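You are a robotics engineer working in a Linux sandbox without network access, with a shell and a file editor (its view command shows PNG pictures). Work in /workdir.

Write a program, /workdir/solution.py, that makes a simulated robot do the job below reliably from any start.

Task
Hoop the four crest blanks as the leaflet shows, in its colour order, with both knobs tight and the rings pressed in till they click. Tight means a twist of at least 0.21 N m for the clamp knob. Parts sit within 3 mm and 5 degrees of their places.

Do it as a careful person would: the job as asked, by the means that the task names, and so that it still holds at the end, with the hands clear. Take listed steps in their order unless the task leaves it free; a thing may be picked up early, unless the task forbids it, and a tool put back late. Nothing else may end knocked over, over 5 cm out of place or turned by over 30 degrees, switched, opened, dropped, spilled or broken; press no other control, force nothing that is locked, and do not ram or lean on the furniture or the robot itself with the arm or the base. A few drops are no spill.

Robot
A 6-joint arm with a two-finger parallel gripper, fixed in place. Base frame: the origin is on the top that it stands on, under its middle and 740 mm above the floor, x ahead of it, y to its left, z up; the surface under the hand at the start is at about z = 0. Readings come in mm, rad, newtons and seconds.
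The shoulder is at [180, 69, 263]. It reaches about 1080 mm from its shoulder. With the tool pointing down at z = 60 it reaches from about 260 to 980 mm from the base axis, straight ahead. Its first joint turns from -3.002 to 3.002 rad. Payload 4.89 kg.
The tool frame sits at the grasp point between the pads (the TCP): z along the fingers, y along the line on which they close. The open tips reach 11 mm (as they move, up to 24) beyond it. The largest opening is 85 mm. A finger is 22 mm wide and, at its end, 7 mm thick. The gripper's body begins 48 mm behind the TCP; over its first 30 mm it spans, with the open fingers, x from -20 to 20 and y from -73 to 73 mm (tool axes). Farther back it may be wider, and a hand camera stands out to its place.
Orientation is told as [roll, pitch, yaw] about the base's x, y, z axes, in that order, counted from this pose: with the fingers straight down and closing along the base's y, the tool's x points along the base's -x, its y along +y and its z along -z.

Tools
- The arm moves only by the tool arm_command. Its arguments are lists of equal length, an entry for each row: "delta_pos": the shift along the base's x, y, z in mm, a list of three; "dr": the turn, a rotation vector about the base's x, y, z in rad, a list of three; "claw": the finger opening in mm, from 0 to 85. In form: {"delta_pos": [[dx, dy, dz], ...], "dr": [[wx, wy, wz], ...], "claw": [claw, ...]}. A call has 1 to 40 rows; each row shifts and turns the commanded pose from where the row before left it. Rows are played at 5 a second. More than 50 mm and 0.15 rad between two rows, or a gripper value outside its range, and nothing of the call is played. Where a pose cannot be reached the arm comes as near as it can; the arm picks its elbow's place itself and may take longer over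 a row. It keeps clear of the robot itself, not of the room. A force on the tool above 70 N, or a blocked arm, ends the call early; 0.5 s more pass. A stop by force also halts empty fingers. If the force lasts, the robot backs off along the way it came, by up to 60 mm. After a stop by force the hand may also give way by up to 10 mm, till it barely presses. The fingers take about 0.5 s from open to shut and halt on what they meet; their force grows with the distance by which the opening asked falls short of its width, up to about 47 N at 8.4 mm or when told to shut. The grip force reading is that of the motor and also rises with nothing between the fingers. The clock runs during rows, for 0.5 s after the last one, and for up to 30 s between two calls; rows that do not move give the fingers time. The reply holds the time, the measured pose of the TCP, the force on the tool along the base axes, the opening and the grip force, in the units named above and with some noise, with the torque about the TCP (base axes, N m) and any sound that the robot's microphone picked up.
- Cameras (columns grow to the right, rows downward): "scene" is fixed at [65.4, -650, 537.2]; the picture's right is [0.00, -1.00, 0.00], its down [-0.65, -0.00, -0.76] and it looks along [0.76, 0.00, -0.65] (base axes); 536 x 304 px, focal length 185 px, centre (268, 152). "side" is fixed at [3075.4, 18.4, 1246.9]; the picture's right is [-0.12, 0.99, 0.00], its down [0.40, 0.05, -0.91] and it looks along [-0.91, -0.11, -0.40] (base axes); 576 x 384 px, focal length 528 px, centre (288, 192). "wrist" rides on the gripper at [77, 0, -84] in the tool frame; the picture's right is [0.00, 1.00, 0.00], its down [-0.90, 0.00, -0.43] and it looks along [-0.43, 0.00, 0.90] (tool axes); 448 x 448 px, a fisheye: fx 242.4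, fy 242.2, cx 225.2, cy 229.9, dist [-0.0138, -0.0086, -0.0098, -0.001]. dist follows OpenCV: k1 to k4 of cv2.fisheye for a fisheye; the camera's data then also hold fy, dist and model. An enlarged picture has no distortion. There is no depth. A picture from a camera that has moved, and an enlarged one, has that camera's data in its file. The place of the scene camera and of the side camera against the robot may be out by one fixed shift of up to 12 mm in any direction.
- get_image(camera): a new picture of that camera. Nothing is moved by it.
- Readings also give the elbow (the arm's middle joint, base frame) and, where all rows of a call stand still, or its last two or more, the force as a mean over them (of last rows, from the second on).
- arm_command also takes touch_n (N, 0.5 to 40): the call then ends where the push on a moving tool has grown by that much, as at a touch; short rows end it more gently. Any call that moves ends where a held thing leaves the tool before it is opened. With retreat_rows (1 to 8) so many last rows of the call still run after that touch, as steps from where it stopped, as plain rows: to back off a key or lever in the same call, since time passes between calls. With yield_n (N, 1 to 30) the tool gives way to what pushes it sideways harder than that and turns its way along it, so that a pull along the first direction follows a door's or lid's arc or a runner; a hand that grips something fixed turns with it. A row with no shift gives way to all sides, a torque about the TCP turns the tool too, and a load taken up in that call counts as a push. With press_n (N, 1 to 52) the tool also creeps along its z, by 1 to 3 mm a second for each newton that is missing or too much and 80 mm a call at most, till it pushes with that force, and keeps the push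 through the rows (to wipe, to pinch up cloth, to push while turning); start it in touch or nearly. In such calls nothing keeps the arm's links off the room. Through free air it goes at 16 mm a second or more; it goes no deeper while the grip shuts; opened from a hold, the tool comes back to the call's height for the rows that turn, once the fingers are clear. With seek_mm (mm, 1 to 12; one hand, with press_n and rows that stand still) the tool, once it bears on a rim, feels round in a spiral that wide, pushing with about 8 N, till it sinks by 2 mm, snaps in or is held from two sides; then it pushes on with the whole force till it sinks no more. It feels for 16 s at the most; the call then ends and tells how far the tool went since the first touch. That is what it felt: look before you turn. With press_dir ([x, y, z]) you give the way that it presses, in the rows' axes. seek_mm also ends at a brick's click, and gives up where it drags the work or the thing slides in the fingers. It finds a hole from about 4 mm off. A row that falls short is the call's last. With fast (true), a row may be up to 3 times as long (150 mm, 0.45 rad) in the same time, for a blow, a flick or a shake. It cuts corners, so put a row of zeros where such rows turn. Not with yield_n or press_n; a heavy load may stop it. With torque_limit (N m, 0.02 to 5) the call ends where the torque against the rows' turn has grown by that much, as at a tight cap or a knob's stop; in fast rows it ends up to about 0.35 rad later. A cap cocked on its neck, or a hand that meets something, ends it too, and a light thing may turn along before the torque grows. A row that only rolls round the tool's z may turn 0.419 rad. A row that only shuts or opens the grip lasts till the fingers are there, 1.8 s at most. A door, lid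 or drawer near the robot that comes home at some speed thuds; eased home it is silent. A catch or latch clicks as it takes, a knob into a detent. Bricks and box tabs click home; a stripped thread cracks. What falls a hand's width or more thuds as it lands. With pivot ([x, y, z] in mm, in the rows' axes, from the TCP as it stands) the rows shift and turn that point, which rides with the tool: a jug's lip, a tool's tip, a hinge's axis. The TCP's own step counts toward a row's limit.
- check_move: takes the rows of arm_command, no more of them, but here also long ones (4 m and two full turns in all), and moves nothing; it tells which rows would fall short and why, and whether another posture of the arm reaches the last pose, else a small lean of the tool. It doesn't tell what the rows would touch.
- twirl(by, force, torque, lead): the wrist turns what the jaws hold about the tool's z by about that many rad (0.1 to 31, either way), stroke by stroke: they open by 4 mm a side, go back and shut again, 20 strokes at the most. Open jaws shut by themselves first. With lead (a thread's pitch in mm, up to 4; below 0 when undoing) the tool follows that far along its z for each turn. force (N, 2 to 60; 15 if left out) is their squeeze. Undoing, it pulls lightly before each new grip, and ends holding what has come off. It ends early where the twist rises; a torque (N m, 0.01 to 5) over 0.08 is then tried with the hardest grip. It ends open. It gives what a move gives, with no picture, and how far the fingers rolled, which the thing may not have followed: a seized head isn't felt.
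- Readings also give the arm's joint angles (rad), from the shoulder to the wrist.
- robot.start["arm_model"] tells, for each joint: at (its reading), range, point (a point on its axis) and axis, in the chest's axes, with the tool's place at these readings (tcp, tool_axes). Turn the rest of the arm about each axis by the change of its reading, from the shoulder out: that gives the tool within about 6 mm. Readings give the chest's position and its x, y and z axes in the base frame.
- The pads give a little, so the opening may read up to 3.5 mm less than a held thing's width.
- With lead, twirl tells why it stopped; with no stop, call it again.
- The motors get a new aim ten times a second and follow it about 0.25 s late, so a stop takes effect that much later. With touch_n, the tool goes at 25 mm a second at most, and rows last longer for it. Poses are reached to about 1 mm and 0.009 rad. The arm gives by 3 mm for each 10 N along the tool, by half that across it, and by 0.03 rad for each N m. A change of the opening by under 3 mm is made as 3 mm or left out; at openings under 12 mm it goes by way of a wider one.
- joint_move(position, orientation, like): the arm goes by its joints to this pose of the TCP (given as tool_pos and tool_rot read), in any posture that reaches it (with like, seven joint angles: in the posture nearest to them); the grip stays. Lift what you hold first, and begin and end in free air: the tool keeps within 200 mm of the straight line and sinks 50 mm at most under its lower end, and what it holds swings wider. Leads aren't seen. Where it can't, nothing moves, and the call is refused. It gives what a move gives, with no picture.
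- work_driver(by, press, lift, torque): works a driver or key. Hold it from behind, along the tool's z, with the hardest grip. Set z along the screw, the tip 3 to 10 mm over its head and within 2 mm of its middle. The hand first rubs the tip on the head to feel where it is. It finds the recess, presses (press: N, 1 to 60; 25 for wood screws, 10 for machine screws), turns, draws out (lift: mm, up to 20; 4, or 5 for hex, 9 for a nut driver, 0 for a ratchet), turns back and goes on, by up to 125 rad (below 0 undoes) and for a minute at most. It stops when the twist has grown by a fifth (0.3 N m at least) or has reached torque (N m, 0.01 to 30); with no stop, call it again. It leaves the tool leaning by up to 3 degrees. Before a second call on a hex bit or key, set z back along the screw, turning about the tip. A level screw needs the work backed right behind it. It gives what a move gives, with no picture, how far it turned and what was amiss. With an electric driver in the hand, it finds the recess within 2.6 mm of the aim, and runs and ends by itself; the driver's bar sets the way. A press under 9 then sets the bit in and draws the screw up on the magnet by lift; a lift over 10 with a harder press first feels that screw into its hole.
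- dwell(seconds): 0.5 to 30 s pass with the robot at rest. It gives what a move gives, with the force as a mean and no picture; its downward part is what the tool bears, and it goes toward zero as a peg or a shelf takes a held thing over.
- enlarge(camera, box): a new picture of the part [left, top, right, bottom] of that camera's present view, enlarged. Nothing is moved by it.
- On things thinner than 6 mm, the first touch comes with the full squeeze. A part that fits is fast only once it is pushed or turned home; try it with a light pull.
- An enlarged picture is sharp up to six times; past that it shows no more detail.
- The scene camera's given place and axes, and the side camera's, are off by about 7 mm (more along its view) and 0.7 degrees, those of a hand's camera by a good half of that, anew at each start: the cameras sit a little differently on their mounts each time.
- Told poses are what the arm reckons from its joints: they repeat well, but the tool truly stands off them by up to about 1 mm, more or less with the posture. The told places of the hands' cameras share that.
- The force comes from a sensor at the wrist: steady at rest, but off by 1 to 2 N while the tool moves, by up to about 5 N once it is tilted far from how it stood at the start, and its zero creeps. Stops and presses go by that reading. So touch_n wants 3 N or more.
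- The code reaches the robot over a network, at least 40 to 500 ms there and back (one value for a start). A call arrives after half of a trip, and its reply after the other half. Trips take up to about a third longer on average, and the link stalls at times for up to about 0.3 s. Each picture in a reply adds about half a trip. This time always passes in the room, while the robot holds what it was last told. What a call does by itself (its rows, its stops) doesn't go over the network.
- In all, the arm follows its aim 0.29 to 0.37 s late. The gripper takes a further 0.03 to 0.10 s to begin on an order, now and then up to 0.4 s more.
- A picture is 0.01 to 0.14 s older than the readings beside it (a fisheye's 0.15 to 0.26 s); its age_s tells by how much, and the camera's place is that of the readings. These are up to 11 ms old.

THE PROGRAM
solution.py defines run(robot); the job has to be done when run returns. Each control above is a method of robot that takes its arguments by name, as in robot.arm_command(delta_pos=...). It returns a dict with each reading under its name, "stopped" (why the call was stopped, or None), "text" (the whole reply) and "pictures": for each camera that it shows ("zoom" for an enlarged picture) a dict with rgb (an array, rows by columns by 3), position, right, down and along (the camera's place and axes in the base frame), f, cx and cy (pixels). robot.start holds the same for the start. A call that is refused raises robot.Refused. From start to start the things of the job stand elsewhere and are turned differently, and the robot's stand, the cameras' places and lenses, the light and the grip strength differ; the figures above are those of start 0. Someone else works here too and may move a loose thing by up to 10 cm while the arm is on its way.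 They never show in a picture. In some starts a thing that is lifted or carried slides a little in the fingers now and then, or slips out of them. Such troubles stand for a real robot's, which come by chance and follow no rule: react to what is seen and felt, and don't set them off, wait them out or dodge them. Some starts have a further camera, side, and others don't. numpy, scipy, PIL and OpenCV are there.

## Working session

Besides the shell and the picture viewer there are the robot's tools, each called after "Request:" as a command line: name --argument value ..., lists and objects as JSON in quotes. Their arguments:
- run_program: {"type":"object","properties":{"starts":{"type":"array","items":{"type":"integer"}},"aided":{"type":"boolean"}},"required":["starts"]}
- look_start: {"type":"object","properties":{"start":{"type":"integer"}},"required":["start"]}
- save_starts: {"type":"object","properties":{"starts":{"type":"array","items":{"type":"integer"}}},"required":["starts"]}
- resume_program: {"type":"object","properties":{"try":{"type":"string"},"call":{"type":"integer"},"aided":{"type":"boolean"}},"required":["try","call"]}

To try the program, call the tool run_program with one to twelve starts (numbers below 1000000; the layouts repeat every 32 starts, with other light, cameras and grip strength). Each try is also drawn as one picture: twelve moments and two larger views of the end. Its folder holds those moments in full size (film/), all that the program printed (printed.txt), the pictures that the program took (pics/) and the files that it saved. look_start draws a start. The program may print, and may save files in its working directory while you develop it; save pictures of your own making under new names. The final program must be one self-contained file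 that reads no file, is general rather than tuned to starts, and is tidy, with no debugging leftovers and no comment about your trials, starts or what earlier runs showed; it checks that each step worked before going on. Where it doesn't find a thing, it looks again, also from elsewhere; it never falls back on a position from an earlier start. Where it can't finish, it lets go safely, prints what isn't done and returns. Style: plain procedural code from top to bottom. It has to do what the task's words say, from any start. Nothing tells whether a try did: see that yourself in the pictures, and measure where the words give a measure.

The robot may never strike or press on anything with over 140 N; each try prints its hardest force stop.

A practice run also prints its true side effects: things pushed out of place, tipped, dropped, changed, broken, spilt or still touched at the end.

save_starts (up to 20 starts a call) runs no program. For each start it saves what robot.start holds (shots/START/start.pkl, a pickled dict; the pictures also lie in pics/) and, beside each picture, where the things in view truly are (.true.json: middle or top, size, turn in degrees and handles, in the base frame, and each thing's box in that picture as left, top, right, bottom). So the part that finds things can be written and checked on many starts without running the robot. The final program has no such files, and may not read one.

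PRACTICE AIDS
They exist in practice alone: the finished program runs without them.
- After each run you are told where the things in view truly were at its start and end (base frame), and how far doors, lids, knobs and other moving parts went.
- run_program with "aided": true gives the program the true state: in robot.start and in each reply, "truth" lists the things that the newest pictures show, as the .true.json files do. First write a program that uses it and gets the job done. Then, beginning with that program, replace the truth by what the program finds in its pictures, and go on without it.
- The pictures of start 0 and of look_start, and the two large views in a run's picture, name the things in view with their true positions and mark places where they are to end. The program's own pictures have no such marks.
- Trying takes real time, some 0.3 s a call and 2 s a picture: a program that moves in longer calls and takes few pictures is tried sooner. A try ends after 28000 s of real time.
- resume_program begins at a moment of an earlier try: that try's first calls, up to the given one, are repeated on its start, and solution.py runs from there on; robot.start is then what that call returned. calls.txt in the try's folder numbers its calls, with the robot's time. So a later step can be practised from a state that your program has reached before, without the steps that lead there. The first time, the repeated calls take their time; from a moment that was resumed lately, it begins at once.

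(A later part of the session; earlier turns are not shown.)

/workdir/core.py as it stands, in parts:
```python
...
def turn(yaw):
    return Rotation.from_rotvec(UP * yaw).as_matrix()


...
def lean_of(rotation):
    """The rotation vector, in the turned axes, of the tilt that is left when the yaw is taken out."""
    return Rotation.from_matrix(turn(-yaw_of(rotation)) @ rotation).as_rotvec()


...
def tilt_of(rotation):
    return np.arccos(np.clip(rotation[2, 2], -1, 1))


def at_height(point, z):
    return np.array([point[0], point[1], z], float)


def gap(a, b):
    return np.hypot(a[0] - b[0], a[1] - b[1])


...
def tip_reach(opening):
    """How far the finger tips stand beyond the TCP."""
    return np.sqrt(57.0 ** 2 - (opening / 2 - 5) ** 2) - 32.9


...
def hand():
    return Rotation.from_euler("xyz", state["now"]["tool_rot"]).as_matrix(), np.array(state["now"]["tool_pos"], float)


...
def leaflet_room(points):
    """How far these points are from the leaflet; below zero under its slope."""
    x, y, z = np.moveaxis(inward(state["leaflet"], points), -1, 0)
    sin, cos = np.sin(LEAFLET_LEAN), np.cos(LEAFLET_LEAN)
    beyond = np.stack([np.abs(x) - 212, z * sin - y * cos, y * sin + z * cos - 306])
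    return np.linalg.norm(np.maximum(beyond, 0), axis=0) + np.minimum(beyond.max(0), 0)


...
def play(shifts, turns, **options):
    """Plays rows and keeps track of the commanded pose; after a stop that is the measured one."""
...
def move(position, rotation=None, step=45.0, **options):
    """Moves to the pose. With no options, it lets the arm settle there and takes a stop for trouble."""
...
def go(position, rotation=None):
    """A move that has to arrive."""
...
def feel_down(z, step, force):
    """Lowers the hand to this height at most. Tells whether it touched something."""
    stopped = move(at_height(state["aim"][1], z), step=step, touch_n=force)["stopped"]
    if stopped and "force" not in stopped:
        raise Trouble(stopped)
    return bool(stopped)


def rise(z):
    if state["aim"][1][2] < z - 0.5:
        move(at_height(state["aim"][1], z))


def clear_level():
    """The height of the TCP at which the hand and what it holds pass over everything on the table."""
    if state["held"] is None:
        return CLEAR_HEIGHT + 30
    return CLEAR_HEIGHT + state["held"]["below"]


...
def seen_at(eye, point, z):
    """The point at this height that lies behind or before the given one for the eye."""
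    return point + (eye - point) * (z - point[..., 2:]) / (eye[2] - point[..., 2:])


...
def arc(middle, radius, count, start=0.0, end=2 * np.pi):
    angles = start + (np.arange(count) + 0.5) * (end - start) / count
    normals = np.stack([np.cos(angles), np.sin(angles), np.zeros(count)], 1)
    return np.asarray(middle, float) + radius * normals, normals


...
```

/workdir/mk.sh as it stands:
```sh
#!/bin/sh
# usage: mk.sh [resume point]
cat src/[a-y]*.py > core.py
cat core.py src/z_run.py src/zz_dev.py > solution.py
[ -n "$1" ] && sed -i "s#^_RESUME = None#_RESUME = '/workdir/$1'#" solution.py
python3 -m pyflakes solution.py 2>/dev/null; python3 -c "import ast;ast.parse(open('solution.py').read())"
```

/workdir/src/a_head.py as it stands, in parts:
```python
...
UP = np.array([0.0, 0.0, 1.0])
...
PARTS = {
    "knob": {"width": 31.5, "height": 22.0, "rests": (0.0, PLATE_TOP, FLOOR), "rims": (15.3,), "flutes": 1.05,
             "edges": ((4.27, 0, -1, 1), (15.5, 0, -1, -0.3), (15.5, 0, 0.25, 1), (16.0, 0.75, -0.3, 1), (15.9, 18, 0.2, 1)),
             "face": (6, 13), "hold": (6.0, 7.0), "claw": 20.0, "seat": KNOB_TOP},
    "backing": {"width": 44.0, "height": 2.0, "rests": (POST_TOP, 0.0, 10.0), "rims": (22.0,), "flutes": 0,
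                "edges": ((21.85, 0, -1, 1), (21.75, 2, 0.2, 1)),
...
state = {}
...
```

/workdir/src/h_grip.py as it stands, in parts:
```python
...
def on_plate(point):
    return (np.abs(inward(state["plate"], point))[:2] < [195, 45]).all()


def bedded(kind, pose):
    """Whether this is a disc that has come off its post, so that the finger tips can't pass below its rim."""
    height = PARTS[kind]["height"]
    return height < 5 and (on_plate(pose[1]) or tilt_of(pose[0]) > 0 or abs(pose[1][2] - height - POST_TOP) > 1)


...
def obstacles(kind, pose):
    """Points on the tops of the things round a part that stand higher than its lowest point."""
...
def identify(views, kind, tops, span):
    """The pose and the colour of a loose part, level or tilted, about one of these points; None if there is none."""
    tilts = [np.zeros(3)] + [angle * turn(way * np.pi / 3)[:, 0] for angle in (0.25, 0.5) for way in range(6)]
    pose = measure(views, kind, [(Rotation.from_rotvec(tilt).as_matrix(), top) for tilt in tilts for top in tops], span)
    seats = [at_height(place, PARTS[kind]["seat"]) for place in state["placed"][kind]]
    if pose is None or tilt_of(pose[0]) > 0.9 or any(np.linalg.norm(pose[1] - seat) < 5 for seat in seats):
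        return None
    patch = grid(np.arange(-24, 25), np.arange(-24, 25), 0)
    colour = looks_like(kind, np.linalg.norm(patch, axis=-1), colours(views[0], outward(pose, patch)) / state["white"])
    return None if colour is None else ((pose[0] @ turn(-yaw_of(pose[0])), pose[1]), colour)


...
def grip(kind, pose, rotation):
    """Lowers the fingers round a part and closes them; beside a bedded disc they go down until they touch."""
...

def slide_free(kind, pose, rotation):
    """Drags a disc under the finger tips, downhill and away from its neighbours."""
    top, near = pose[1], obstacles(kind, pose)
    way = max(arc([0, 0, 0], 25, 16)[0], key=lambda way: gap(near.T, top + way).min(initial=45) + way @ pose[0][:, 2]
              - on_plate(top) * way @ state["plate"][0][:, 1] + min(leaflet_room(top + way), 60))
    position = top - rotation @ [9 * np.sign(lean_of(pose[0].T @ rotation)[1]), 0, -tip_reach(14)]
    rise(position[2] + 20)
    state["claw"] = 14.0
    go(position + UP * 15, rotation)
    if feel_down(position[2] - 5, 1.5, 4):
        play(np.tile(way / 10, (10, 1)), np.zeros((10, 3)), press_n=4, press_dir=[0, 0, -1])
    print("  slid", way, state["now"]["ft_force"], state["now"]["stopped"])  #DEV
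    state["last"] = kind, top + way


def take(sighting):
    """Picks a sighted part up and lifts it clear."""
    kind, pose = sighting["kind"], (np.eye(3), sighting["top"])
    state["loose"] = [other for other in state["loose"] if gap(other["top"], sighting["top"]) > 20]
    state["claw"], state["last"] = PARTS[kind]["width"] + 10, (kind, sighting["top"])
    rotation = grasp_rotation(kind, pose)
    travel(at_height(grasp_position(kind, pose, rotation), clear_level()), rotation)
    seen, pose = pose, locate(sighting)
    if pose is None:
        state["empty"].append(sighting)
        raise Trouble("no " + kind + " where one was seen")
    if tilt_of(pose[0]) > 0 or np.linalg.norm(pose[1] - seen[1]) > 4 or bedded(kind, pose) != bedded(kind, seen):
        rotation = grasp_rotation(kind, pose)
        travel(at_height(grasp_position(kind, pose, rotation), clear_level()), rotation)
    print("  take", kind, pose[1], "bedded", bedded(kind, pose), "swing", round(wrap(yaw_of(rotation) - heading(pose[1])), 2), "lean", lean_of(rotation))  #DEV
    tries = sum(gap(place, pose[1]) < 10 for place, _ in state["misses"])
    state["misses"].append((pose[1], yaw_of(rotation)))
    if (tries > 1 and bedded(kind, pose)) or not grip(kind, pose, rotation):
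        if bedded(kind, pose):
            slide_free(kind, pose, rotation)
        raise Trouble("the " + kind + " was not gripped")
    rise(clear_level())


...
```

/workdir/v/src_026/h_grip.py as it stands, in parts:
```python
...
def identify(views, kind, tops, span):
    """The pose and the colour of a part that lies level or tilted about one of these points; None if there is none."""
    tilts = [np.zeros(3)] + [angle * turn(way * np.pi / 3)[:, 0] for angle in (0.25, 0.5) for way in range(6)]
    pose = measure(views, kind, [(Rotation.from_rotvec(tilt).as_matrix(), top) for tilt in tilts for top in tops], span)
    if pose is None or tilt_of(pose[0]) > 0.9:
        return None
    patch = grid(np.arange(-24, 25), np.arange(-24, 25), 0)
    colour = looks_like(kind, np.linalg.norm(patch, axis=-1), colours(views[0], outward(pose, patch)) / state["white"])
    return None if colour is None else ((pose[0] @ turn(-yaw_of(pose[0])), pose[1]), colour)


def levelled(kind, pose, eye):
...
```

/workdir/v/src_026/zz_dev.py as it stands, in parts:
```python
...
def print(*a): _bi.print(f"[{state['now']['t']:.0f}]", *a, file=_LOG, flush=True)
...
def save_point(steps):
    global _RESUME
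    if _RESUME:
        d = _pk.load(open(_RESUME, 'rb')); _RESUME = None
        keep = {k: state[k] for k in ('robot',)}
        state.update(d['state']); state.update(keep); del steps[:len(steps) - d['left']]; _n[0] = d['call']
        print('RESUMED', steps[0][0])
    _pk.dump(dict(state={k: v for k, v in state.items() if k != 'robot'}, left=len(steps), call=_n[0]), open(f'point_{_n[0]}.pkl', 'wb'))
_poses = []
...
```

View /workdir/runs/027_start14/film.png

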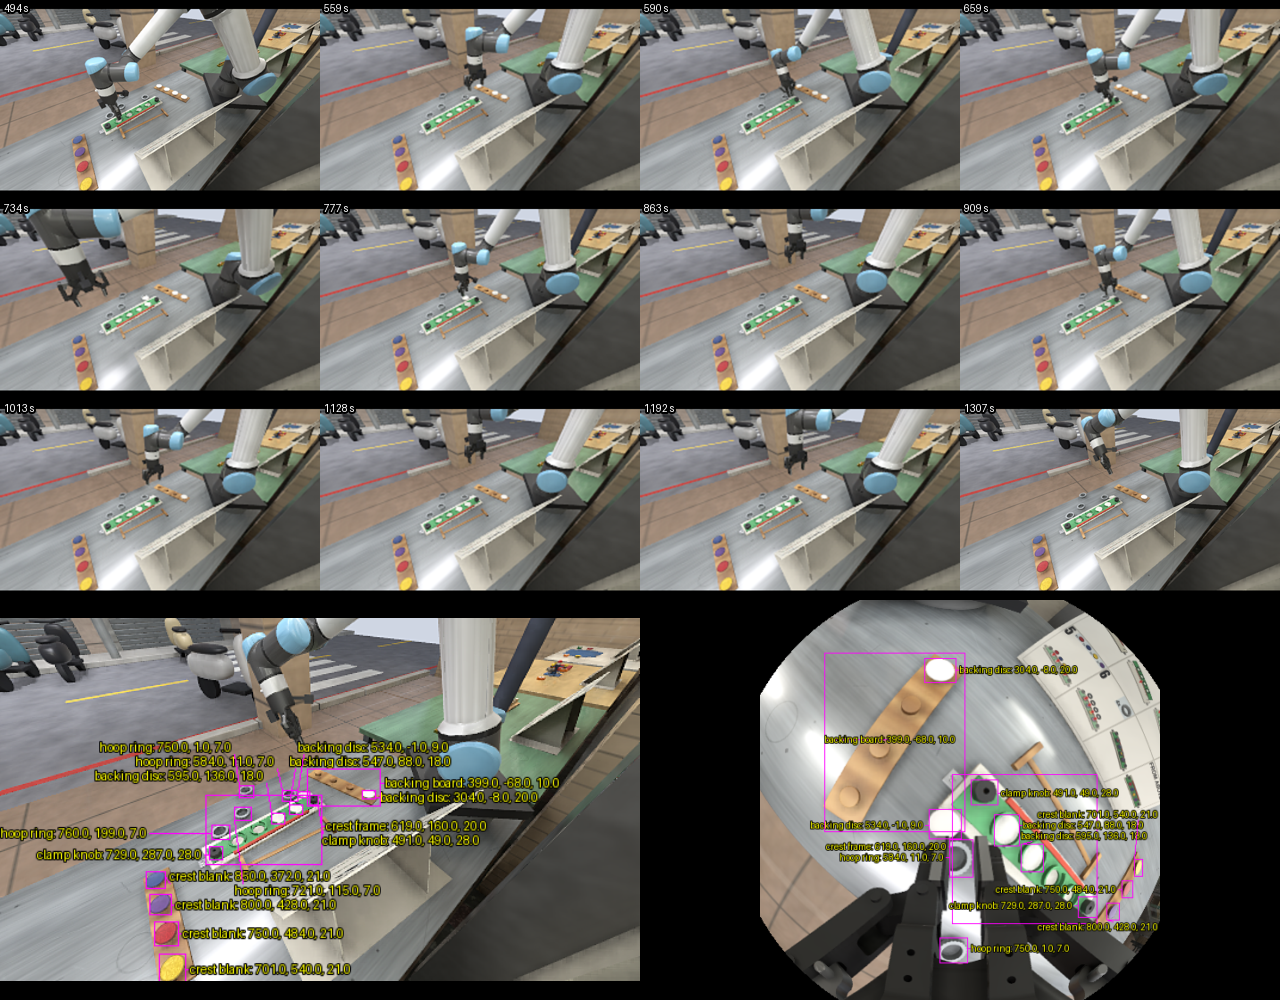

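```bash
cd /workdir && awk '$2>570 && $2<592' runs/027_start14/calls.log | cut -c1-260; awk '$2>902 && $2<918' runs/027_start14/calls.log | cut -c1-260
```

```text
154 571.2 arm_c  [-37.6, 9.7, -13.5] 54.0 > [527.5, 18.3, 75.1] [-0.026, 0.435, -0.86] F [1.73, 1.3, 0.22] Tz 0.11 w 54.3 0.0 
155 572.6 arm_c  [0.0, 0.0, -18.8] 50.0 > [527.5, 18.3, 55.4] [-0.021, 0.442, -0.857] F [1.69, 1.13, 0.23] Tz 0.1 w 50.5 0.0 
156 577.6 arm_c {'touch_n': 4} [0.0, 0.0, -20.0] 50.0 > [527.6, 18.2, 36.7] [-0.019, 0.442, -0.857] F [1.8, 1.3, 0.8] Tz 0.12 w 50.5 0.3 stopped in row 20: the force on the tool changed by as much as was asked; the commanded pose now lies on the r
157 579.3 arm_c  [0.0, 0.0, 0.0] 40.0 > [528.2, 17.7, 38.0] [-0.017, 0.442, -0.857] F [2.27, 0.97, 3.32] Tz 0.08 w 40.3 0.1 
158 580.9 arm_c  [0.0, 0.0, 0.0] 50.0 > [527.3, 17.8, 37.1] [-0.023, 0.433, -0.859] F [1.42, 1.21, 0.5] Tz 0.08 w 50.5 0.0 
159 582.4 arm_c  [0.0, 0.0, 26.0] 50.0 > [527.9, 18.1, 62.6] [-0.023, 0.433, -0.859] F [1.45, 1.49, 0.28] Tz 0.1 w 50.5 0.1 
160 583.8 arm_c  [2.1, -1.8, -5.0] 14.0 > [530.0, 16.3, 57.5] [-0.03, 0.438, -0.862] F [1.74, 1.06, 0.29] Tz 0.12 w 14.4 0.0 
161 587.2 arm_c {'touch_n': 4} [0.0, 0.0, -20.0] 14.0 > [530.2, 16.0, 43.0] [-0.03, 0.438, -0.862] F [1.5, 1.3, 1.1] Tz 0.1 w 14.4 0.1 stopped in row 13: the force on the tool changed by as much as was asked; the commanded pose now lies on the r
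162 590.0 arm_c {'press_n': 4, 'press_dir': [0, 0, -1]} [13.9, -20.8, 0.0] 14.0 > [543.7, -4.6, 34.1] [-0.03, 0.438, -0.862] F [1.5, 1.4, 0.3] Tz 0.1 w 14.4 0.1 
163 591.5 arm_c  [0.0, 0.0, 40.9] 14.0 > [543.5, -4.6, 75.2] [-0.03, 0.438, -0.862] F [1.19, 1.46, 0.75] Tz 0.11 w 14.4 0.0 
317 903.2 arm_c  [-43.2, -10.6, -13.5] 54.0 > [543.7, -8.7, 74.8] [-0.028, 0.262, -0.879] F [0.99, 0.86, -0.21] Tz 0.03 w 54.3 0.1 
318 904.7 arm_c  [0.0, -0.0, -29.8] 50.0 > [543.0, -8.4, 44.9] [-0.028, 0.26, -0.879] F [1.07, 0.38, 0.1] Tz 0.02 w 50.5 0.1 
319 907.4 arm_c {'touch_n': 4} [0.0, 0.0, -20.0] 50.0 > [543.1, -8.6, 38.4] [-0.026, 0.262, -0.88] F [0.8, 0.7, 1.6] Tz 0.04 w 50.5 0.3 stopped in row 10: the force on the tool changed by as much as was asked; the commanded pose now lies on the r
320 908.9 arm_c  [0.0, 0.0, 13.5] 50.0 > [543.0, -8.3, 51.1] [-0.028, 0.262, -0.88] F [0.73, 0.79, 0.28] Tz 0.01 w 50.5 0.1 
321 910.3 arm_c  [1.7, -1.5, -5.0] 14.0 > [545.2, -10.2, 46.4] [-0.04, 0.259, -0.892] F [0.9, 0.32, 0.15] Tz 0.02 w 14.4 0.0 
322 913.3 arm_c {'touch_n': 4} [0.0, 0.0, -20.0] 14.0 > [545.2, -10.3, 34.3] [-0.04, 0.259, -0.892] F [0.8, 0.7, 0.8] Tz 0.03 w 14.4 0.2 stopped in row 11: the force on the tool changed by as much as was asked; the commanded pose now lies on the r
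323 916.1 arm_c {'press_n': 4, 'press_dir': [0, 0, -1]} [4.9, -24.5, 0.0] 14.0 > [550.0, -34.3, 26.8] [-0.038, 0.26, -0.89] F [0.2, 3.0, 4.1] Tz 0.05 w 14.4 0.4 
324 917.8 arm_c  [0.0, 0.0, 48.2] 14.0 > [550.0, -34.8, 73.7] [-0.04, 0.258, -0.892] F [0.79, 0.78, 0.31] Tz 0.02 w 14.4 0.2 
```

```bash
cd /workdir && python3 - <<'E'
def sub(f,a,b,n=1):
    s=open(f).read(); assert s.count(a)>=1,(f,a); open(f,'w').write(s.replace(a,b,n))
f='src/h_grip.py'
s=open(f).read()
i=s.index('def slide_free('); j=s.index('def take(')
s=s[:i]+'''def slide_free(kind, pose, rotation, tries):
    """Moves a disc downhill and away from its neighbours: by turns pushed at its rim and dragged by its face."""
    top, near = pose[1], obstacles(kind, pose)
    way = max(arc([0, 0, 0], 25, 16)[0], key=lambda way: gap(near.T, top + way).min(initial=45) + way @ pose[0][:, 2]
              - on_plate(top) * way @ state["plate"][0][:, 1] + min(leaflet_room(top + way), 60))
    way = turn((0, 1, -1)[tries // 2 % 3]) @ way
    at_rim = (tries + (tilt_of(pose[0]) > 0.1)) % 2
    corner = [9 * np.sign(lean_of(pose[0].T @ rotation)[1]), 0, -tip_reach(14)]
    start = top - 1.7 * way * at_rim - rotation @ corner
    rise(clear_level())
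    state["claw"] = 14.0
    go(at_height(start, clear_level()), rotation)
    touched = feel_down(start[2] - 5, 2.0, 4)
    if at_rim:
        move(hand()[1] + 2.2 * way + 0.7 * UP, step=3.0, touch_n=8)
    elif touched:
        play(np.tile(way / 10, (10, 1)), np.zeros((10, 3)), press_n=4, press_dir=[0, 0, -1])
    print("  slid", way, "rim", at_rim, "touched", touched, hand()[1] + rotation @ corner - top, state["now"]["ft_force"], state["now"]["stopped"])  #DEV
    state["last"] = kind, top + way


'''+s[j:]
open(f,'w').write(s)
sub(f,'''    if (tries > 1 and bedded(kind, pose)) or not grip(kind, pose, rotation):
        if bedded(kind, pose):
            slide_free(kind, pose, rotation)
''','''    if not grip(kind, pose, rotation):
        if bedded(kind, pose):
            slide_free(kind, pose, rotation, tries)
''')
sub(f,'''    seats = [at_height(place, PARTS[kind]["seat"]) for place in state["placed"][kind]]
    if pose is None or tilt_of(pose[0]) > 0.9 or any(np.linalg.norm(pose[1] - seat) < 5 for seat in seats):
        return None
''','''    if pose is None or tilt_of(pose[0]) > 0.9:
        return None
    seat = seen_at(views[0]["eye"], pose[1], PARTS[kind]["seat"])
    if abs(pose[1][2] - seat[2]) < 0.07 * (views[0]["eye"][2] - seat[2]) and any(
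            gap(seat, place) < 3 for place in state["placed"][kind]):
        return None
''')
E
grep -n "STEP" runs/027_start14/log.txt; ls runs/027_start14/*.pkl; grep -n "^3[0-9][0-9] \|^29[0-9] " runs/027_start14/calls.log | cut -c1-100 | sed -n 1,25p; head -3 runs/027_start14/calls.txt; grep -n "847" runs/027_start14/calls.txt
```

```text
1:[0] STEP finding the plate and reading the leaflet 0
87:[709] STEP backing 2 224
131:[828] STEP backing 3 285
runs/027_start14/dump.pkl
runs/027_start14/point_122.pkl
runs/027_start14/point_224.pkl
runs/027_start14/point_285.pkl
168:290 836.4 arm_c  [-0.0, -0.7, -17.0] 54.0 > [368.5, -47.4, 58.2] [0.0, -0.001, -0.599] F [0.05, 
169:291 838.8 arm_c {'touch_n': 4} [0.0, 0.0, -20.0] 54.0 > [368.6, -47.6, 38.0] [0.0, -0.001, -0.59
170:292 840.6 arm_c  [0.0, 0.0, 0.0] 40.0 > [368.5, -47.6, 38.1] [-0.002, -0.001, -0.599] F [-0.37, 
171:293 842.1 arm_c  [0.0, 0.0, 28.5] 40.0 > [368.5, -47.6, 66.8] [-0.002, -0.001, -0.599] F [-0.47,
172:294 check_move {} every row is in reach
173:295 844.0 arm_c  [76.7, -11.8, 0.0] 40.0 > [445.5, -59.3, 66.4] [0.0, -0.001, -0.599] F [0.31, -
174:296 847.1 arm_c  [134.2, 123.9, 0.0] 40.0 > [580.1, 64.9, 66.0] [-0.005, -0.005, 0.231] F [0.03,
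175:297 848.8 arm_c  [0.0, 0.0, 0.0] 54.0 > [580.1, 64.9, 66.0] [-0.005, -0.005, 0.231] F [-0.17, -0
176:298 850.2 arm_c  [0.0, 0.0, 9.0] 54.0 > [579.7, 64.7, 75.2] [-0.005, -0.005, 0.231] F [-0.39, -0
177:299 853.0 arm_c  [159.2, 216.0, 185.0] 85.0 > [738.5, 280.3, 260.3] [0.0, 0.002, -0.785] F [-0.0
178:300 get_image {'camera': 'wrist'} 
179:301 856.4 arm_c  [-235.0, -240.4, 0.0] 85.0 > [504.1, 40.2, 259.6] [0.005, 0.002, -0.783] F [-0.
180:302 get_image {'camera': 'wrist'} 
181:303 862.6 arm_c  [-2.7, -104.0, 0.0] 85.0 > [500.6, -63.4, 260.2] [0.002, 0.0, 2.36] F [-0.03, -
182:304 get_image {'camera': 'wrist'} 
183:305 865.6 arm_c  [124.8, 217.0, 0.0] 85.0 > [625.8, 153.9, 260.5] [0.003, 0.0, 2.36] F [0.3, 0.2
184:306 get_image {'camera': 'wrist'} 
185:307 868.6 arm_c  [204.7, 205.5, 0.0] 85.0 > [830.6, 358.5, 260.1] [0.003, 0.0, 2.36] F [-0.07, 0
186:308 get_image {'camera': 'wrist'} 
187:309 881.8 arm_c  [-314.7, -284.5, -110.0] 85.0 > [516.0, 74.4, 150.2] [0.005, 0.004, 2.36] F [-0
188:310 enlarge {'camera': 'wrist', 'box': [96, 35, 352, 291]} 
189:311 check_move {} every row is in reach
190:312 895.7 arm_c  [25.1, -73.2, -75.0] 54.0 > [541.6, 0.8, 75.3] [0.005, -0.145, 0.016] F [-0.53,
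191:313 enlarge {'camera': 'wrist', 'box': [148, 142, 301, 295]} 
192:314 898.4 arm_c  [45.0, 0.7, 13.5] 54.0 > [586.0, 2.5, 88.2] [0.005, -0.145, 0.017] F [-0.69, -0
1 2.2 s arm_command
2 2.4 s get_image
3 8.9 s arm_command
296:296 847.1 s arm_command
```

```bash
cd /workdir && python3 - <<'E'
def sub(f,a,b,n=1):
    s=open(f).read(); assert s.count(a)>=1,(f,a); open(f,'w').write(s.replace(a,b,n))
sub('src/zz_dev.py',"        print('RESUMED', steps[0][0])\n","        state['now'] = state['robot'].r.start; state['aim'] = hand()\n        print('RESUMED', steps[0][0])\n")
E
cat > drop.sh <<'E'
#!/bin/sh
# drop.sh POINT SEED frame knob backing blank ring
./mk.sh $1 && cat ex7.py >> solution.py && sed -i "s/^_DROP = .*/_DROP = {'frame': $3, 'knob': $4, 'backing': $5, 'blank': $6, 'ring': $7}/; s/^_SEED = .*/_SEED = $2/" solution.py
E
chmod +x drop.sh; ./drop.sh runs/027_start14/point_285.pkl 1 0 0 1 1 0.7; grep -n "^_RESUME\|^_DROP\|^_SEED" solution.py
```

```text
1498:_RESUME = '/workdir/runs/027_start14/point_285.pkl'
1530:_DROP = {'frame': 0, 'knob': 0, 'backing': 1, 'blank': 1, 'ring': 0.7}
1571:_SEED = 1
```

Request:
resume_program --try "027_start14" --call 298 --aided true

```text
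start 14: the program ran to its end; ended at 2687 s after 989 calls; force stops 1, the hardest at 70 N; side effects: none; picture: runs/028_start14/film.png
truly, at the start (base frame, mm): crest frame middle [556.0, 257.0, 20.0], turned -143.0 degrees; backing disc middle [494.0, -128.0, 20.0], turned 58.0 degrees; crest blank middle [750.0, 484.0, 21.0], turned 41.0 degrees; backing disc middle [431.0, -88.0, 20.0], turned 58.0 degrees; crest blank middle [850.0, 372.0, 21.0], turned 41.0 degrees; backing disc middle [368.0, -48.0, 20.0], turned 58.0 degrees; crest blank middle [701.0, 540.0, 21.0], turned 41.0 degrees; backing disc middle [304.0, -8.0, 20.0], turned 58.0 degrees; crest blank middle [800.0, 428.0, 21.0], turned 41.0 degrees; clamp knob middle [656.0, 44.0, 11.0], turned 138.0 degrees; clamp knob middle [952.0, 409.0, 11.0], turned -122.0 degrees; hoop ring middle [580.0, 11.0, 7.0], turned -63.0 degrees; hoop ring middle [750.0, 1.0, 7.0], turned -7.0 degrees; hoop ring middle [721.0, 115.0, 7.0], turned -122.0 degrees; hoop ring middle [760.0, 199.0, 7.0], turned -140.0 degrees; backing board middle [399.0, -68.0, 10.0], turned 58.0 degrees
truly, at the end (base frame, mm): crest frame middle [619.0, 160.0, 20.0], turned 45.0 degrees; backing disc middle [595.0, 136.0, 18.0], turned 164.0 degrees; crest blank middle [735.0, 289.0, 40.0], turned -104.0 degrees; backing disc middle [547.0, 88.0, 18.0], turned -178.0 degrees; crest blank middle [850.0, 365.0, 21.0], turned 41.0 degrees; backing disc middle [643.0, 184.0, 18.0], turned 147.0 degrees; crest blank middle [703.0, 535.0, 21.0], turned 41.0 degrees; backing disc middle [691.0, 232.0, 18.0], turned -91.0 degrees; crest blank middle [826.0, 431.0, 13.0], turned 44.0 degrees; clamp knob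 middle [491.0, 49.0, 28.0], turned 154.0 degrees; clamp knob middle [729.0, 287.0, 28.0], turned -104.0 degrees; hoop ring middle [594.0, 17.0, 7.0], turned -56.0 degrees; hoop ring middle [750.0, 1.0, 7.0], turned -7.0 degrees; hoop ring middle [721.0, 115.0, 7.0], turned -122.0 degrees; hoop ring middle [760.0, 199.0, 7.0], turned -140.0 degrees; blank board middle [776.0, 450.0, 10.0], turned 41.0 degrees
```

```bash
cd /workdir && grep -v "^\[[0-9]*\] stock\|measure\|settled\|tilted: off" runs/028_start14/log.txt | cut -c1-190 | head -170
```

```text
[0] STEP finding the plate and reading the leaflet 0
[850] RESUMED backing 3
[855] TROUBLE fill_socket ('backing', 2) no backing where one was seen
[877]   TRUTH tilted backing disc [534.0, 0.0, 10.0] 24 [-173.9   -52.72   10.  ]
[890]   found near backing [307.82  -8.39  23.57] 0.02
[913]   take backing [534.83   1.1   11.37] bedded True swing -0.6 lean [-0.04  0.26 -0.  ]
[918]   grip: touched True top up the fingers [-5.75 -0.43 -8.25]
[929]   slid [  4.88 -24.52   0.  ] rim 0 touched True [  4.54 -24.73  -5.39] [0.0, 2.9, 3.9] None
[929] TROUBLE fill_socket ('backing', 2) the backing was not gripped
[949]   TRUTH tilted backing disc [534.0, 0.0, 10.0] 24 [-173.9   -52.72   10.  ]
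[962]   found near backing [534.97   0.49  13.95] 0.11
[982]   take backing [534.67   0.74  11.2 ] bedded True swing 0.32 lean [ 0.31  0.43 -0.  ]
[988]   grip: touched True top up the fingers [10.45 -1.44  2.02]
[994] DROPPED backing hand on plate [-132.46  -50.4    72.5 ] None
[994] TROUBLE fill_socket ('backing', 2) the held thing left the tool
[1016]   TRUTH tilted backing disc [533.0, 2.0, 11.0] 26 [-173.19  -50.6    11.  ]
[1028]   found near backing [287.66  -7.87   6.09] 0.07
[1028]   found near backing [533.62   3.12  14.46] 0.09
[1050]   take backing [533.86   3.18  11.89] bedded True swing -1.03 lean [-0.23  0.23 -0.  ]
[1053]   grip: touched True top up the fingers [ -5.04   3.41 -13.61]
[1064]   slid [23.27 -9.14  0.  ] rim 0 touched True [22.4  -8.42 -4.29] [-0.3, 2.5, 3.6] None
[1064] TROUBLE fill_socket ('backing', 2) the backing was not gripped
[1085]   TRUTH tilted backing disc [533.0, 2.0, 11.0] 26 [-173.19  -50.6    11.  ]
[1097]   found near backing [534.47   2.91  14.23] 0.1
[1118]   take backing [533.69   2.99  11.83] bedded True swing -0.14 lean [ 0.16  0.57 -0.  ]
[1124]   grip: touched False top up the fingers [ 9.13 -0.1   3.41]
[1131]   in hand: moved [1.38 1.41 0.3 ] axis [ 0.01 -0.01  0.  ] TRUTH backing disc [-0.05  1.06 -0.33] tilt 1
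[1138]   lowered: off [0.4  0.18] underside 25.57
[1139]   in hand: moved [-0.21 -0.15  0.56] axis [-0.05 -0.01 -0.01] TRUTH backing disc [-0.95 -0.65  0.44] tilt 3
[1145]   lowered: off [-0.38 -0.28] underside 26.49
[1147]   in hand: moved [ 0.46  0.15 -0.1 ] axis [-0.02  0.   -0.  ] TRUTH backing disc [-0.91 -0.02 -0.54] tilt 1
[1153]   lowered: off [0.48 0.18] underside 25.2
[1163]   height 19.279002116969167
[1164] STEP backing 4 418
[1170]   take backing [305.27  -7.4   21.  ] bedded False swing 0.15 lean [-0.   0.2  0. ]
[1175]   grip: touched False top up the fingers [3.75 0.18 2.99]
[1181] DROPPED backing hand on plate [-274.05  -28.13   68.8 ] None
[1181] TROUBLE fill_socket ('backing', 3) the held thing left the tool
[1204]   TRUTH tilted backing disc [414.0, -36.0, 7.0] 17 [-284.09    6.89    7.  ]
[1217]   found near backing [416.55 -35.69  10.77] 0.3
[1244]   take backing [415.47 -35.29   8.34] bedded True swing 1.5 lean [ 0.    0.14 -0.  ]
[1251]   grip: touched False top up the fingers [-8.68  0.35  2.64]
[1259]   in hand: moved [-0.34 -0.27  0.58] axis [ 0.01  0.01 -0.  ] TRUTH backing disc [-0.72 -1.26  0.8 ] tilt 1
[1265]   lowered: off [ 0.39 -0.03] underside 27.58
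[1266]   in hand: moved [-0.06  0.04  0.2 ] axis [ 0.01  0.01 -0.  ] TRUTH backing disc [-0.99 -0.32 -0.1 ] tilt 1
[1272]   lowered: off [ 0.02 -0.71] underside 28.7
[1273]   in hand: moved [-0.09  0.09  0.  ] axis [ 0.01  0.01 -0.  ] TRUTH backing disc [-1.31 -0.17 -0.09] tilt 1
[1279]   lowered: off [-0.35  0.65] underside 27.44
[1280]   in hand: moved [0.32 0.39 0.22] axis [ 0.01  0.01 -0.  ] TRUTH backing disc [-0.92 -0.55  0.37] tilt 1
[1288]   lowered: off [0.07 0.33] underside 27.61
[1289]   in hand: moved [-0.34 -0.32  0.21] axis [ 0.01  0.01 -0.  ] TRUTH backing disc [-0.72 -0.89  0.05] tilt 1
[1296]   lowered: off [ 0.21 -0.1 ] underside 28.22
[1298]   in hand: moved [ 0.38 -0.03  0.09] axis [ 0.01  0.01 -0.  ] TRUTH backing disc [-0.7  -1.26 -0.25] tilt 1
[1305]   lowered: off [ 0.56 -0.43] underside 27.31
[1306]   in hand: moved [-0.3   0.    0.07] axis [ 0.01  0.01 -0.  ] TRUTH backing disc [-1.71 -0.48 -0.03] tilt 1
[1312]   lowered: off [0.14 0.04] underside 28.65
[1313]   in hand: moved [ 0.18 -0.05 -0.05] axis [ 0.01  0.01 -0.  ] TRUTH backing disc [-0.83 -0.96 -0.07] tilt 1
[1320]   lowered: off [ 0.63 -0.09] underside 27.57
[1322]   in hand: moved [-0.53 -0.07  0.19] axis [-0.    0.01  0.  ] TRUTH backing disc [-1.44 -0.65 -0.42] tilt 0
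[1327]   lowered: off [0.47 0.16] underside 27.83
[1329]   in hand: moved [0.43 0.36 0.01] axis [-0.    0.01  0.  ] TRUTH backing disc [-0.78 -0.33 -0.6 ] tilt 1
[1334]   lowered: off [-0.25  0.69] underside 27.78
[1336]   in hand: moved [-0.38 -0.21 -0.35] axis [-0.01  0.01  0.  ] TRUTH backing disc [-1.21 -1.45 -0.04] tilt 0
[1342]   lowered: off [ 0.06 -0.46] underside 28.01
[1344]   in hand: moved [0.01 0.12 0.06] axis [-0.01  0.01  0.  ] TRUTH backing disc [-0.3  -0.81  0.11] tilt 0
[1350]   lowered: off [-0.12  0.25] underside 27.4
[1351]   in hand: moved [0.08 0.05 0.11] axis [-0.01  0.01  0.  ] TRUTH backing disc [-0.47 -0.78 -0.59] tilt 0
[1357]   lowered: off [ 0.33 -0.4 ] underside 27.57
[1357] TROUBLE fill_socket ('backing', 3) the backing does not go into its socket
[1392]   TRUTH tilted backing disc [415.0, -36.0, 7.0] 17 [-283.38    6.19    7.  ]
[1405]   found near backing [416.99 -35.42  10.76] 0.3
[1431]   take backing [416.01 -35.22   9.13] bedded True swing -0.17 lean [-0.3   0.12  0.  ]
[1437]   grip: touched True top up the fingers [9.45 1.68 0.18]
[1452]   slid [13.89 20.79  0.  ] rim 0 touched True [13.58 21.09 -4.22] [-0.3, -1.5, 2.9] None
[1452] TROUBLE fill_socket ('backing', 3) the backing was not gripped
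[1474]   TRUTH tilted backing disc [442.0, -1.0, 1.0] 180 [-239.53   11.75    1.  ]
[1487]   found near backing [442.78  -1.15   3.81] 0.01
[1504]   take backing [442.57  -0.84   2.  ] bedded True swing -0.0 lean [0.   0.15 0.  ]
[1511]   grip: touched True top up the fingers [8.65 0.64 1.21]
[1526]   slid [-24.52   4.88   0.  ] rim 0 touched True [-25.11   5.16   0.56] [1.6, -0.4, 3.2] None
[1526] TROUBLE fill_socket ('backing', 3) the backing was not gripped
[1549]   TRUTH tilted backing disc [416.0, 5.0, 1.0] 180 [-253.63   34.41    1.  ]
[1561]   found near backing [417.92   5.61   3.66] 0.01
[1577]   take backing [417.39   5.51   2.  ] bedded True swing 0.45 lean [ 0.   -0.15 -0.  ]
[1584]   grip: touched True top up the fingers [-8.93  0.39  1.21]
[1593]   in hand: moved [ 0.03 -0.66  0.36] axis [-0.  0.  0.] TRUTH backing disc [-1.25 -1.55 -0.33] tilt 180
[1598]   lowered: off [ 0.03 -0.25] underside 26.56
[1600]   in hand: moved [ 0.01 -0.03  0.21] axis [-0.01  0.    0.  ] TRUTH backing disc [-1.03 -1.12 -0.43] tilt 180
[1605]   lowered: off [-0.19 -0.09] underside 27.02
[1607]   in hand: moved [-0.05 -0.14  0.07] axis [-0.01  0.    0.  ] TRUTH backing disc [-1.68 -0.54 -0.54] tilt 179
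[1614]   lowered: off [-0.09 -0.16] underside 24.62
[1624]   height 19.179002116969173
[1626] STEP blank 1 655
[1630]   take blank [750.34 485.54  22.  ] bedded False swing -0.0 lean [0. 0. 0.]
[1635]   grip: touched False top up the fingers [-0.06 -0.54  3.48]
[1643] DROPPED blank hand on plate [243.89  30.45  66.6 ] None
[1643] TROUBLE fill_socket ('blank', 0) the held thing left the tool
[1664]   TRUTH tilted backing disc [691.0, 232.0, 18.0] 180 [101.27  -0.24  18.  ]
[1676]   found near blank [700.86 541.43  21.33] 0.02
[1676]   found near blank [804.87 419.03  22.98] 0.04
[1676]   found near blank [850.17 373.26  20.55] 0.01
[1701]   take blank [804.84 418.98  24.82] bedded True swing 0.0 lean [ 0.    0.17 -0.  ]
[1707]   grip: touched False top up the fingers [ 8.77 -0.34  4.13]
[1721]   slid [24.52  4.88  0.  ] rim 0 touched True [24.59  4.83 -1.74] [0.1, -0.1, 0.4] None
[1721] TROUBLE fill_socket ('blank', 0) the blank was not gripped
[1742]   TRUTH tilted crest blank [837.0, 431.0, 13.0] 32 [345.3   36.75  13.  ]
[1742]   TRUTH tilted backing disc [691.0, 232.0, 18.0] 180 [101.27  -0.24  18.  ]
[1742]   TRUTH tilted crest blank [826.0, 434.0, 13.0] 32 [339.66  46.66  13.  ]
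[1753]   found near blank [836.95 432.81  10.74] 0.55
[1753]   found near blank [851.66 368.54  20.34] 0.03
[1781]   take blank [837.17 432.5   14.17] bedded True swing 0.05 lean [-0.19  0.01  0.  ]
[1787]   grip: touched False top up the fingers [-7.64  0.43  2.46]
[1795] TROUBLE fill_socket ('blank', 0) the blank can't be made out in the fingers
[1825]   TRUTH tilted crest blank [735.0, 296.0, 40.0] 180 [177.67  13.75  40.  ]
[1825]   TRUTH tilted backing disc [691.0, 232.0, 18.0] 180 [101.27  -0.24  18.  ]
[1825]   TRUTH tilted crest blank [826.0, 431.0, 13.0] 32 [337.53  44.55  13.  ]
[1836]   found near blank [825.93 430.43  16.54] 0.52
[1836]   found near blank [735.77 297.23  40.4 ] 0.04
[1836]   found near blank [850.36 366.41  20.38] 0.01
[1857]   take blank [735.79 297.48  41.92] bedded True swing -0.0 lean [-0.    0.17  0.  ]
[1863]   grip: touched False top up the fingers [ 8.58 -0.14  4.61]
[1869]   in hand: moved [ 0.59 -1.88  0.27] axis [-0.01  0.   -0.  ] TRUTH crest blank [-1.13 -1.77 -0.03] tilt 179
[1875]   lowered: off [-0.07 -0.21] underside 27.19
[1877]   in hand: moved [0.06 0.01 0.03] axis [-0.01  0.   -0.  ] TRUTH crest blank [-1.98  0.38 -0.17] tilt 179
[1882]   lowered: off [-0.23  0.42] underside 26.37
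[1884]   in hand: moved [-0.06  0.29 -0.23] axis [-0.01  0.   -0.  ] TRUTH crest blank [-1.74  0.09 -0.37] tilt 178
[1890]   lowered: off [ 0.23 -0.13] underside 26.54
[1891]   in hand: moved [0.14 0.09 0.01] axis [-0.01  0.   -0.  ] TRUTH crest blank [-2.05 -0.28  0.23] tilt 179
[1897]   lowered: off [-0.39 -0.29] underside 26.87
[1899]   in hand: moved [-0.37  0.01  0.  ] axis [-0.01  0.   -0.  ] TRUTH crest blank [-2.08 -0.16 -0.06] tilt 179
[1904]   lowered: off [0.78 0.31] underside 27.62
[1906]   in hand: moved [ 0.33  0.2  -0.12] axis [-0.01  0.   -0.  ] TRUTH crest blank [-1.37 -0.27  0.58] tilt 179
[1911]   lowered: off [-0.28 -0.82] underside 27.36
[1913]   in hand: moved [ 0.13 -0.44 -0.37] axis [-0.01  0.   -0.  ] TRUTH crest blank [-1.48 -0.69 -0.34] tilt 179
[1920]   lowered: off [-0.19 -0.07] underside 26.42
[1922]   in hand: moved [ 0.09 -0.15  0.08] axis [-0.01  0.   -0.  ] TRUTH crest blank [-1.76  0.03 -0.12] tilt 179
[1927]   lowered: off [0.6  0.08] underside 26.26
[1929]   in hand: moved [0.08 0.17 0.05] axis [-0.01  0.   -0.  ] TRUTH crest blank [-1.86 -0.64  0.37] tilt 179
[1935]   lowered: off [-0.03 -0.14] underside 26.96
[1936]   in hand: moved [-0.24 -0.16 -0.03] axis [-0.01  0.   -0.  ] TRUTH crest blank [-2.34 -0.07  0.27] tilt 179
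[1942]   lowered: off [ 0.5  -0.06] underside 26.29
[1944]   in hand: moved [0.14 0.31 0.16] axis [-0.01  0.   -0.  ] TRUTH crest blank [-1.72 -0.24  0.06] tilt 179
[1949]   lowered: off [0.25 0.51] underside 26.57
[1951]   in hand: moved [-0.12 -0.18 -0.28] axis [-0.01  0.   -0.  ] TRUTH crest blank [-2.07 -0.24 -0.35] tilt 179
[1956]   lowered: off [-0.42 -0.26] underside 27.22
[1958]   in hand: moved [0.05 0.21 0.5 ] axis [-0.01  0.   -0.  ] TRUTH crest blank [-2.09 -0.04  0.85] tilt 179
[1963]   lowered: off [ 0.5  -0.08] underside 27.21
[1963] TROUBLE fill_socket ('blank', 0) the blank does not go into its socket
[1992]   TRUTH tilted crest blank [736.0, 295.0, 40.0] 180 [177.66  12.34  40.  ]
[1992]   TRUTH tilted backing disc [691.0, 232.0, 18.0] 180 [101.27  -0.24  18.  ]
[1992]   TRUTH tilted crest blank [826.0, 431.0, 13.0] 32 [337.53  44.55  13.  ]
[2002]   found near blank [850.76 367.34  20.66] 0.04
[2002]   found near blank [736.7  296.35  40.6 ] 0.05
[2021]   take blank [736.62 295.92  41.81] bedded True swing 0.45 lean [ 0.    0.17 -0.  ]
[2028]   grip: touched False top up the fingers [ 8.98 -0.31  4.09]
[2033]   in hand: moved [0.09 0.39 0.52] axis [ 0.   -0.03  0.  ] TRUTH crest blank [-1.88  0.21  0.35] tilt 178
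[2039]   lowered: off [-0.  -0.4] underside 27.61
[2040]   in hand: moved [ 0.08 -0.13  0.01] axis [ 0.   -0.03  0.  ] TRUTH crest blank [-1.5  -0.52  0.71] tilt 179
[2046]   lowered: off [ 0.85 -0.11] underside 27.82
[2048]   in hand: moved [ 0.05  0.09 -0.26] axis [ 0.   -0.03 -0.  ] TRUTH crest blank [-1.62 -0.11 -0.11] tilt 179
[2055]   lowered: off [0.29 0.32] underside 26.88
[2056]   in hand: moved [0.26 0.03 0.1 ] axis [ 0.   -0.03  0.  ] TRUTH crest blank [-1.21 -0.23 -0.12] tilt 179
[2064]   lowered: off [0.16 0.33] underside 27.07
[2065]   in hand: moved [-0.12  0.24 -0.17] axis [ 0.   -0.03 -0.  ] TRUTH crest blank [-1.7   0.03  0.61] tilt 179
[2071]   lowered: off [0.26 0.09] underside 27.07
[2073]   in hand: moved [ 0.06 -0.2   0.14] axis [ 0.   -0.03  0.  ] TRUTH crest blank [-1.34 -0.76  0.39] tilt 178
[2078]   lowered: off [ 0.12 -0.13] underside 26.95
[2080]   in hand: moved [-0.36 -0.08 -0.16] axis [ 0.   -0.03 -0.  ] TRUTH crest blank [-2.34 -0.05  0.42] tilt 179
[2086]   lowered: off [-0.16  0.87] underside 27.58
[2087]   in hand: moved [ 0.36 -0.05  0.19] axis [-0.   -0.02 -0.  ] TRUTH crest blank [-1.19  0.13  0.49] tilt 179
```

```bash
cd /workdir && grep "in hand\|STEP\|lowered" runs/021_start14/log.txt | cut -c1-150 | sed -n 12,70p; grep -v "^\[[0-9]*\] stock\|measure\|settled\|tilted: off\|in hand\|lowered" runs/028_start14/log.txt | cut -c1-190 | tail -42; grep -n "stopped" runs/028_start14/calls.log | grep -v "as much as was asked" | cut -c1-300
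```

```text
[494] STEP backing 1 122
[513]   in hand: moved [ 0.73  0.88 -0.53] axis [-0.01 -0.01 -0.  ] TRUTH backing disc [-1.07  0.46  0.49] tilt 1
[520]   lowered: off [ 0.35 -0.12] underside 19.74
[531] STEP backing 2 143
[546]   in hand: moved [ 1.17  0.2  -0.44] axis [-0.01 -0.02 -0.  ] TRUTH backing disc [-0.14 -0.18  0.6 ] tilt 1
[553]   lowered: off [ 0.35 -0.36] underside 20.9
[564] STEP backing 3 162
[582]   in hand: moved [ 0.72 -0.16 -0.35] axis [-0.   -0.01 -0.  ] TRUTH backing disc [-1.32 -0.36  0.11] tilt 1
[589]   lowered: off [ 0.2  -0.57] underside 20.93
[601] STEP backing 4 184
[621]   in hand: moved [ 0.94  0.18 -0.36] axis [-0.01 -0.02 -0.  ] TRUTH backing disc [-1.54 -0.45  0.08] tilt 1
[627]   lowered: off [0.3  0.17] underside 21.47
[638] STEP blank 1 205
[656]   in hand: moved [ 0.31  0.05 -0.47] axis [ 0.01 -0.   -0.  ] TRUTH crest blank [-1.55 -0.66  0.11] tilt 0
[665]   lowered: off [ 0.6  -0.58] underside 20.88
[675] STEP blank 2 227
[693]   in hand: moved [ 0.37  0.12 -0.27] axis [ 0.02 -0.01 -0.  ] TRUTH crest blank [-0.77 -0.29 -0.  ] tilt 1
[699]   lowered: off [ 0.23 -0.1 ] underside 22.18
[710] STEP blank 3 248
[729]   in hand: moved [ 0.66 -0.39 -0.57] axis [ 0.01  0.01 -0.  ] TRUTH crest blank [-1.45 -0.91 -0.1 ] tilt 0
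[734]   lowered: off [0.45 0.02] underside 25.03
[745] STEP blank 4 269
[759]   in hand: moved [ 0.79  0.37 -0.24] axis [ 0.01 -0.01 -0.  ] TRUTH crest blank [-1.03 -0.51  0.2 ] tilt 1
[767]   lowered: off [0.45 0.16] underside 21.28
[778] STEP ring 1 289
[793]   in hand: moved [ 1.14 -0.83 -0.7 ] axis [0. 0. 0.] TRUTH hoop ring [-0.71 -0.96 -0.  ] tilt 0
[801]   lowered: off [ 0.23 -0.04] underside 23.46
[820] STEP ring 2 315
[833]   in hand: moved [ 0.84 -0.54 -1.07] axis [-0.01  0.   -0.  ] TRUTH hoop ring [-1.12 -0.98 -0.6 ] tilt 0
[840]   lowered: off [ 0.21 -0.02] underside 23.37
[857] STEP ring 3 339
[873]   in hand: moved [ 0.76 -0.59 -0.57] axis [-0.  0. -0.] TRUTH hoop ring [-1.17 -1.32 -0.51] tilt 0
[879]   lowered: off [-0.02 -0.23] underside 23.21
[898] STEP ring 4 364
[913]   in hand: moved [ 1.19  0.15 -0.89] axis [-0.01  0.   -0.  ] TRUTH hoop ring [-0.76 -1.16  0.  ] tilt 0
[920]   lowered: off [0.09 0.27] underside 23.37
[2131] TROUBLE fill_socket ('blank', 0) the blank does not go into its socket
[2160]   TRUTH tilted crest blank [736.0, 294.0, 40.0] 180 [176.96  11.63  40.  ]
[2160]   TRUTH tilted backing disc [691.0, 232.0, 18.0] 180 [101.27  -0.24  18.  ]
[2160]   TRUTH tilted crest blank [826.0, 431.0, 13.0] 32 [337.53  44.55  13.  ]
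[2179]   found near blank [851.01 367.37  19.89] 0.03
[2179]   found near blank [736.65 295.25  40.67] 0.04
[2207]   take blank [736.83 295.27  41.95] bedded True swing -0.45 lean [-0.    0.18 -0.  ]
[2214]   grip: touched True top up the fingers [ 8.2  -0.22  5.03]
[2318] TROUBLE fill_socket ('blank', 0) the blank does not go into its socket
[2345]   TRUTH tilted crest blank [738.0, 292.0, 40.0] 180 [176.95   8.8   40.  ]
[2345]   TRUTH tilted backing disc [691.0, 232.0, 18.0] 180 [101.27  -0.24  18.  ]
[2345]   TRUTH tilted crest blank [826.0, 431.0, 13.0] 32 [337.53  44.55  13.  ]
[2361]   found near blank [850.34 366.89  21.34] 0.04
[2361]   found near blank [737.94 294.01  40.61] 0.05
[2388]   take blank [737.97 293.75  42.1 ] bedded True swing -0.9 lean [-0.01  0.17 -0.  ]
[2395]   grip: touched False top up the fingers [8.47 0.11 3.68]
[2498] TROUBLE fill_socket ('blank', 0) the blank does not go into its socket
[2526]   TRUTH tilted crest blank [736.0, 289.0, 40.0] 180 [173.41   8.1   40.  ]
[2526]   TRUTH tilted backing disc [691.0, 232.0, 18.0] 180 [101.27  -0.24  18.  ]
[2526]   TRUTH tilted crest blank [826.0, 431.0, 13.0] 32 [337.53  44.55  13.  ]
[2542]   found near blank [850.71 367.24  20.45] 0.03
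[2542]   found near blank [736.53 290.84  41.2 ] 0.07
[2566]   take blank [736.58 290.91  42.14] bedded True swing 0.9 lean [0.   0.18 0.  ]
[2572]   grip: touched False top up the fingers [ 8.41 -0.4   4.17]
[2675] TROUBLE fill_socket ('blank', 0) the blank does not go into its socket
[2675] Traceback (most recent call last):
  File "solution.py", line 1453, in run
    persist(*steps[0][1:])
    ~~~~~~~^^^^^^^^^^^^^^^
  File "solution.py", line 1539, in persist
    return _persist(step, *arguments)
  File "solution.py", line 1426, in persist
    step(*arguments)
    ~~~~^^^^^^^^^^^^
  File "solution.py", line 1379, in fill_socket
    raise Trouble("the " + kind + " does not go into its socket")
<run_path>.Trouble: the blank does not go into its socket

[2675] Stopped: the blank does not go into its socket
[2675] Not done: blank 1, blank 2, blank 3, blank 4, ring 1, ring 2, ring 3, ring 4
[2687] END
[2687] ROOM [(724, 36), (723, 37), (726, 39), (722, 39), (697, 42), (698, 42)]
315:600 1512.1 arm_c  [0.0, 0.0, 0.0] 40.0 > [437.6, -0.5, 26.2] [0.005, 0.138, -0.356] F [-1.01, 0.17, 9.42] Tz -0.01 w 39.9 0.0 stops so far: 1, the hardest at 70 N stopped in row 1: the force on the tool passed its limit at 70 N (the readings are from after the stop); the c
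446:731 1798.3 arm_c  [273.6, 338.8, 0.0] 40.0 > [776.7, 342.2, 68.4] [-0.146, -0.099, 0.496] F [-0.9, -0.7, 0.6] Tz 0.02 w 40.3 0.2 stops so far: 1, the hardest at 70 N stopped in row 9: the held thing left the tool; the commanded pose is now the measured one
```

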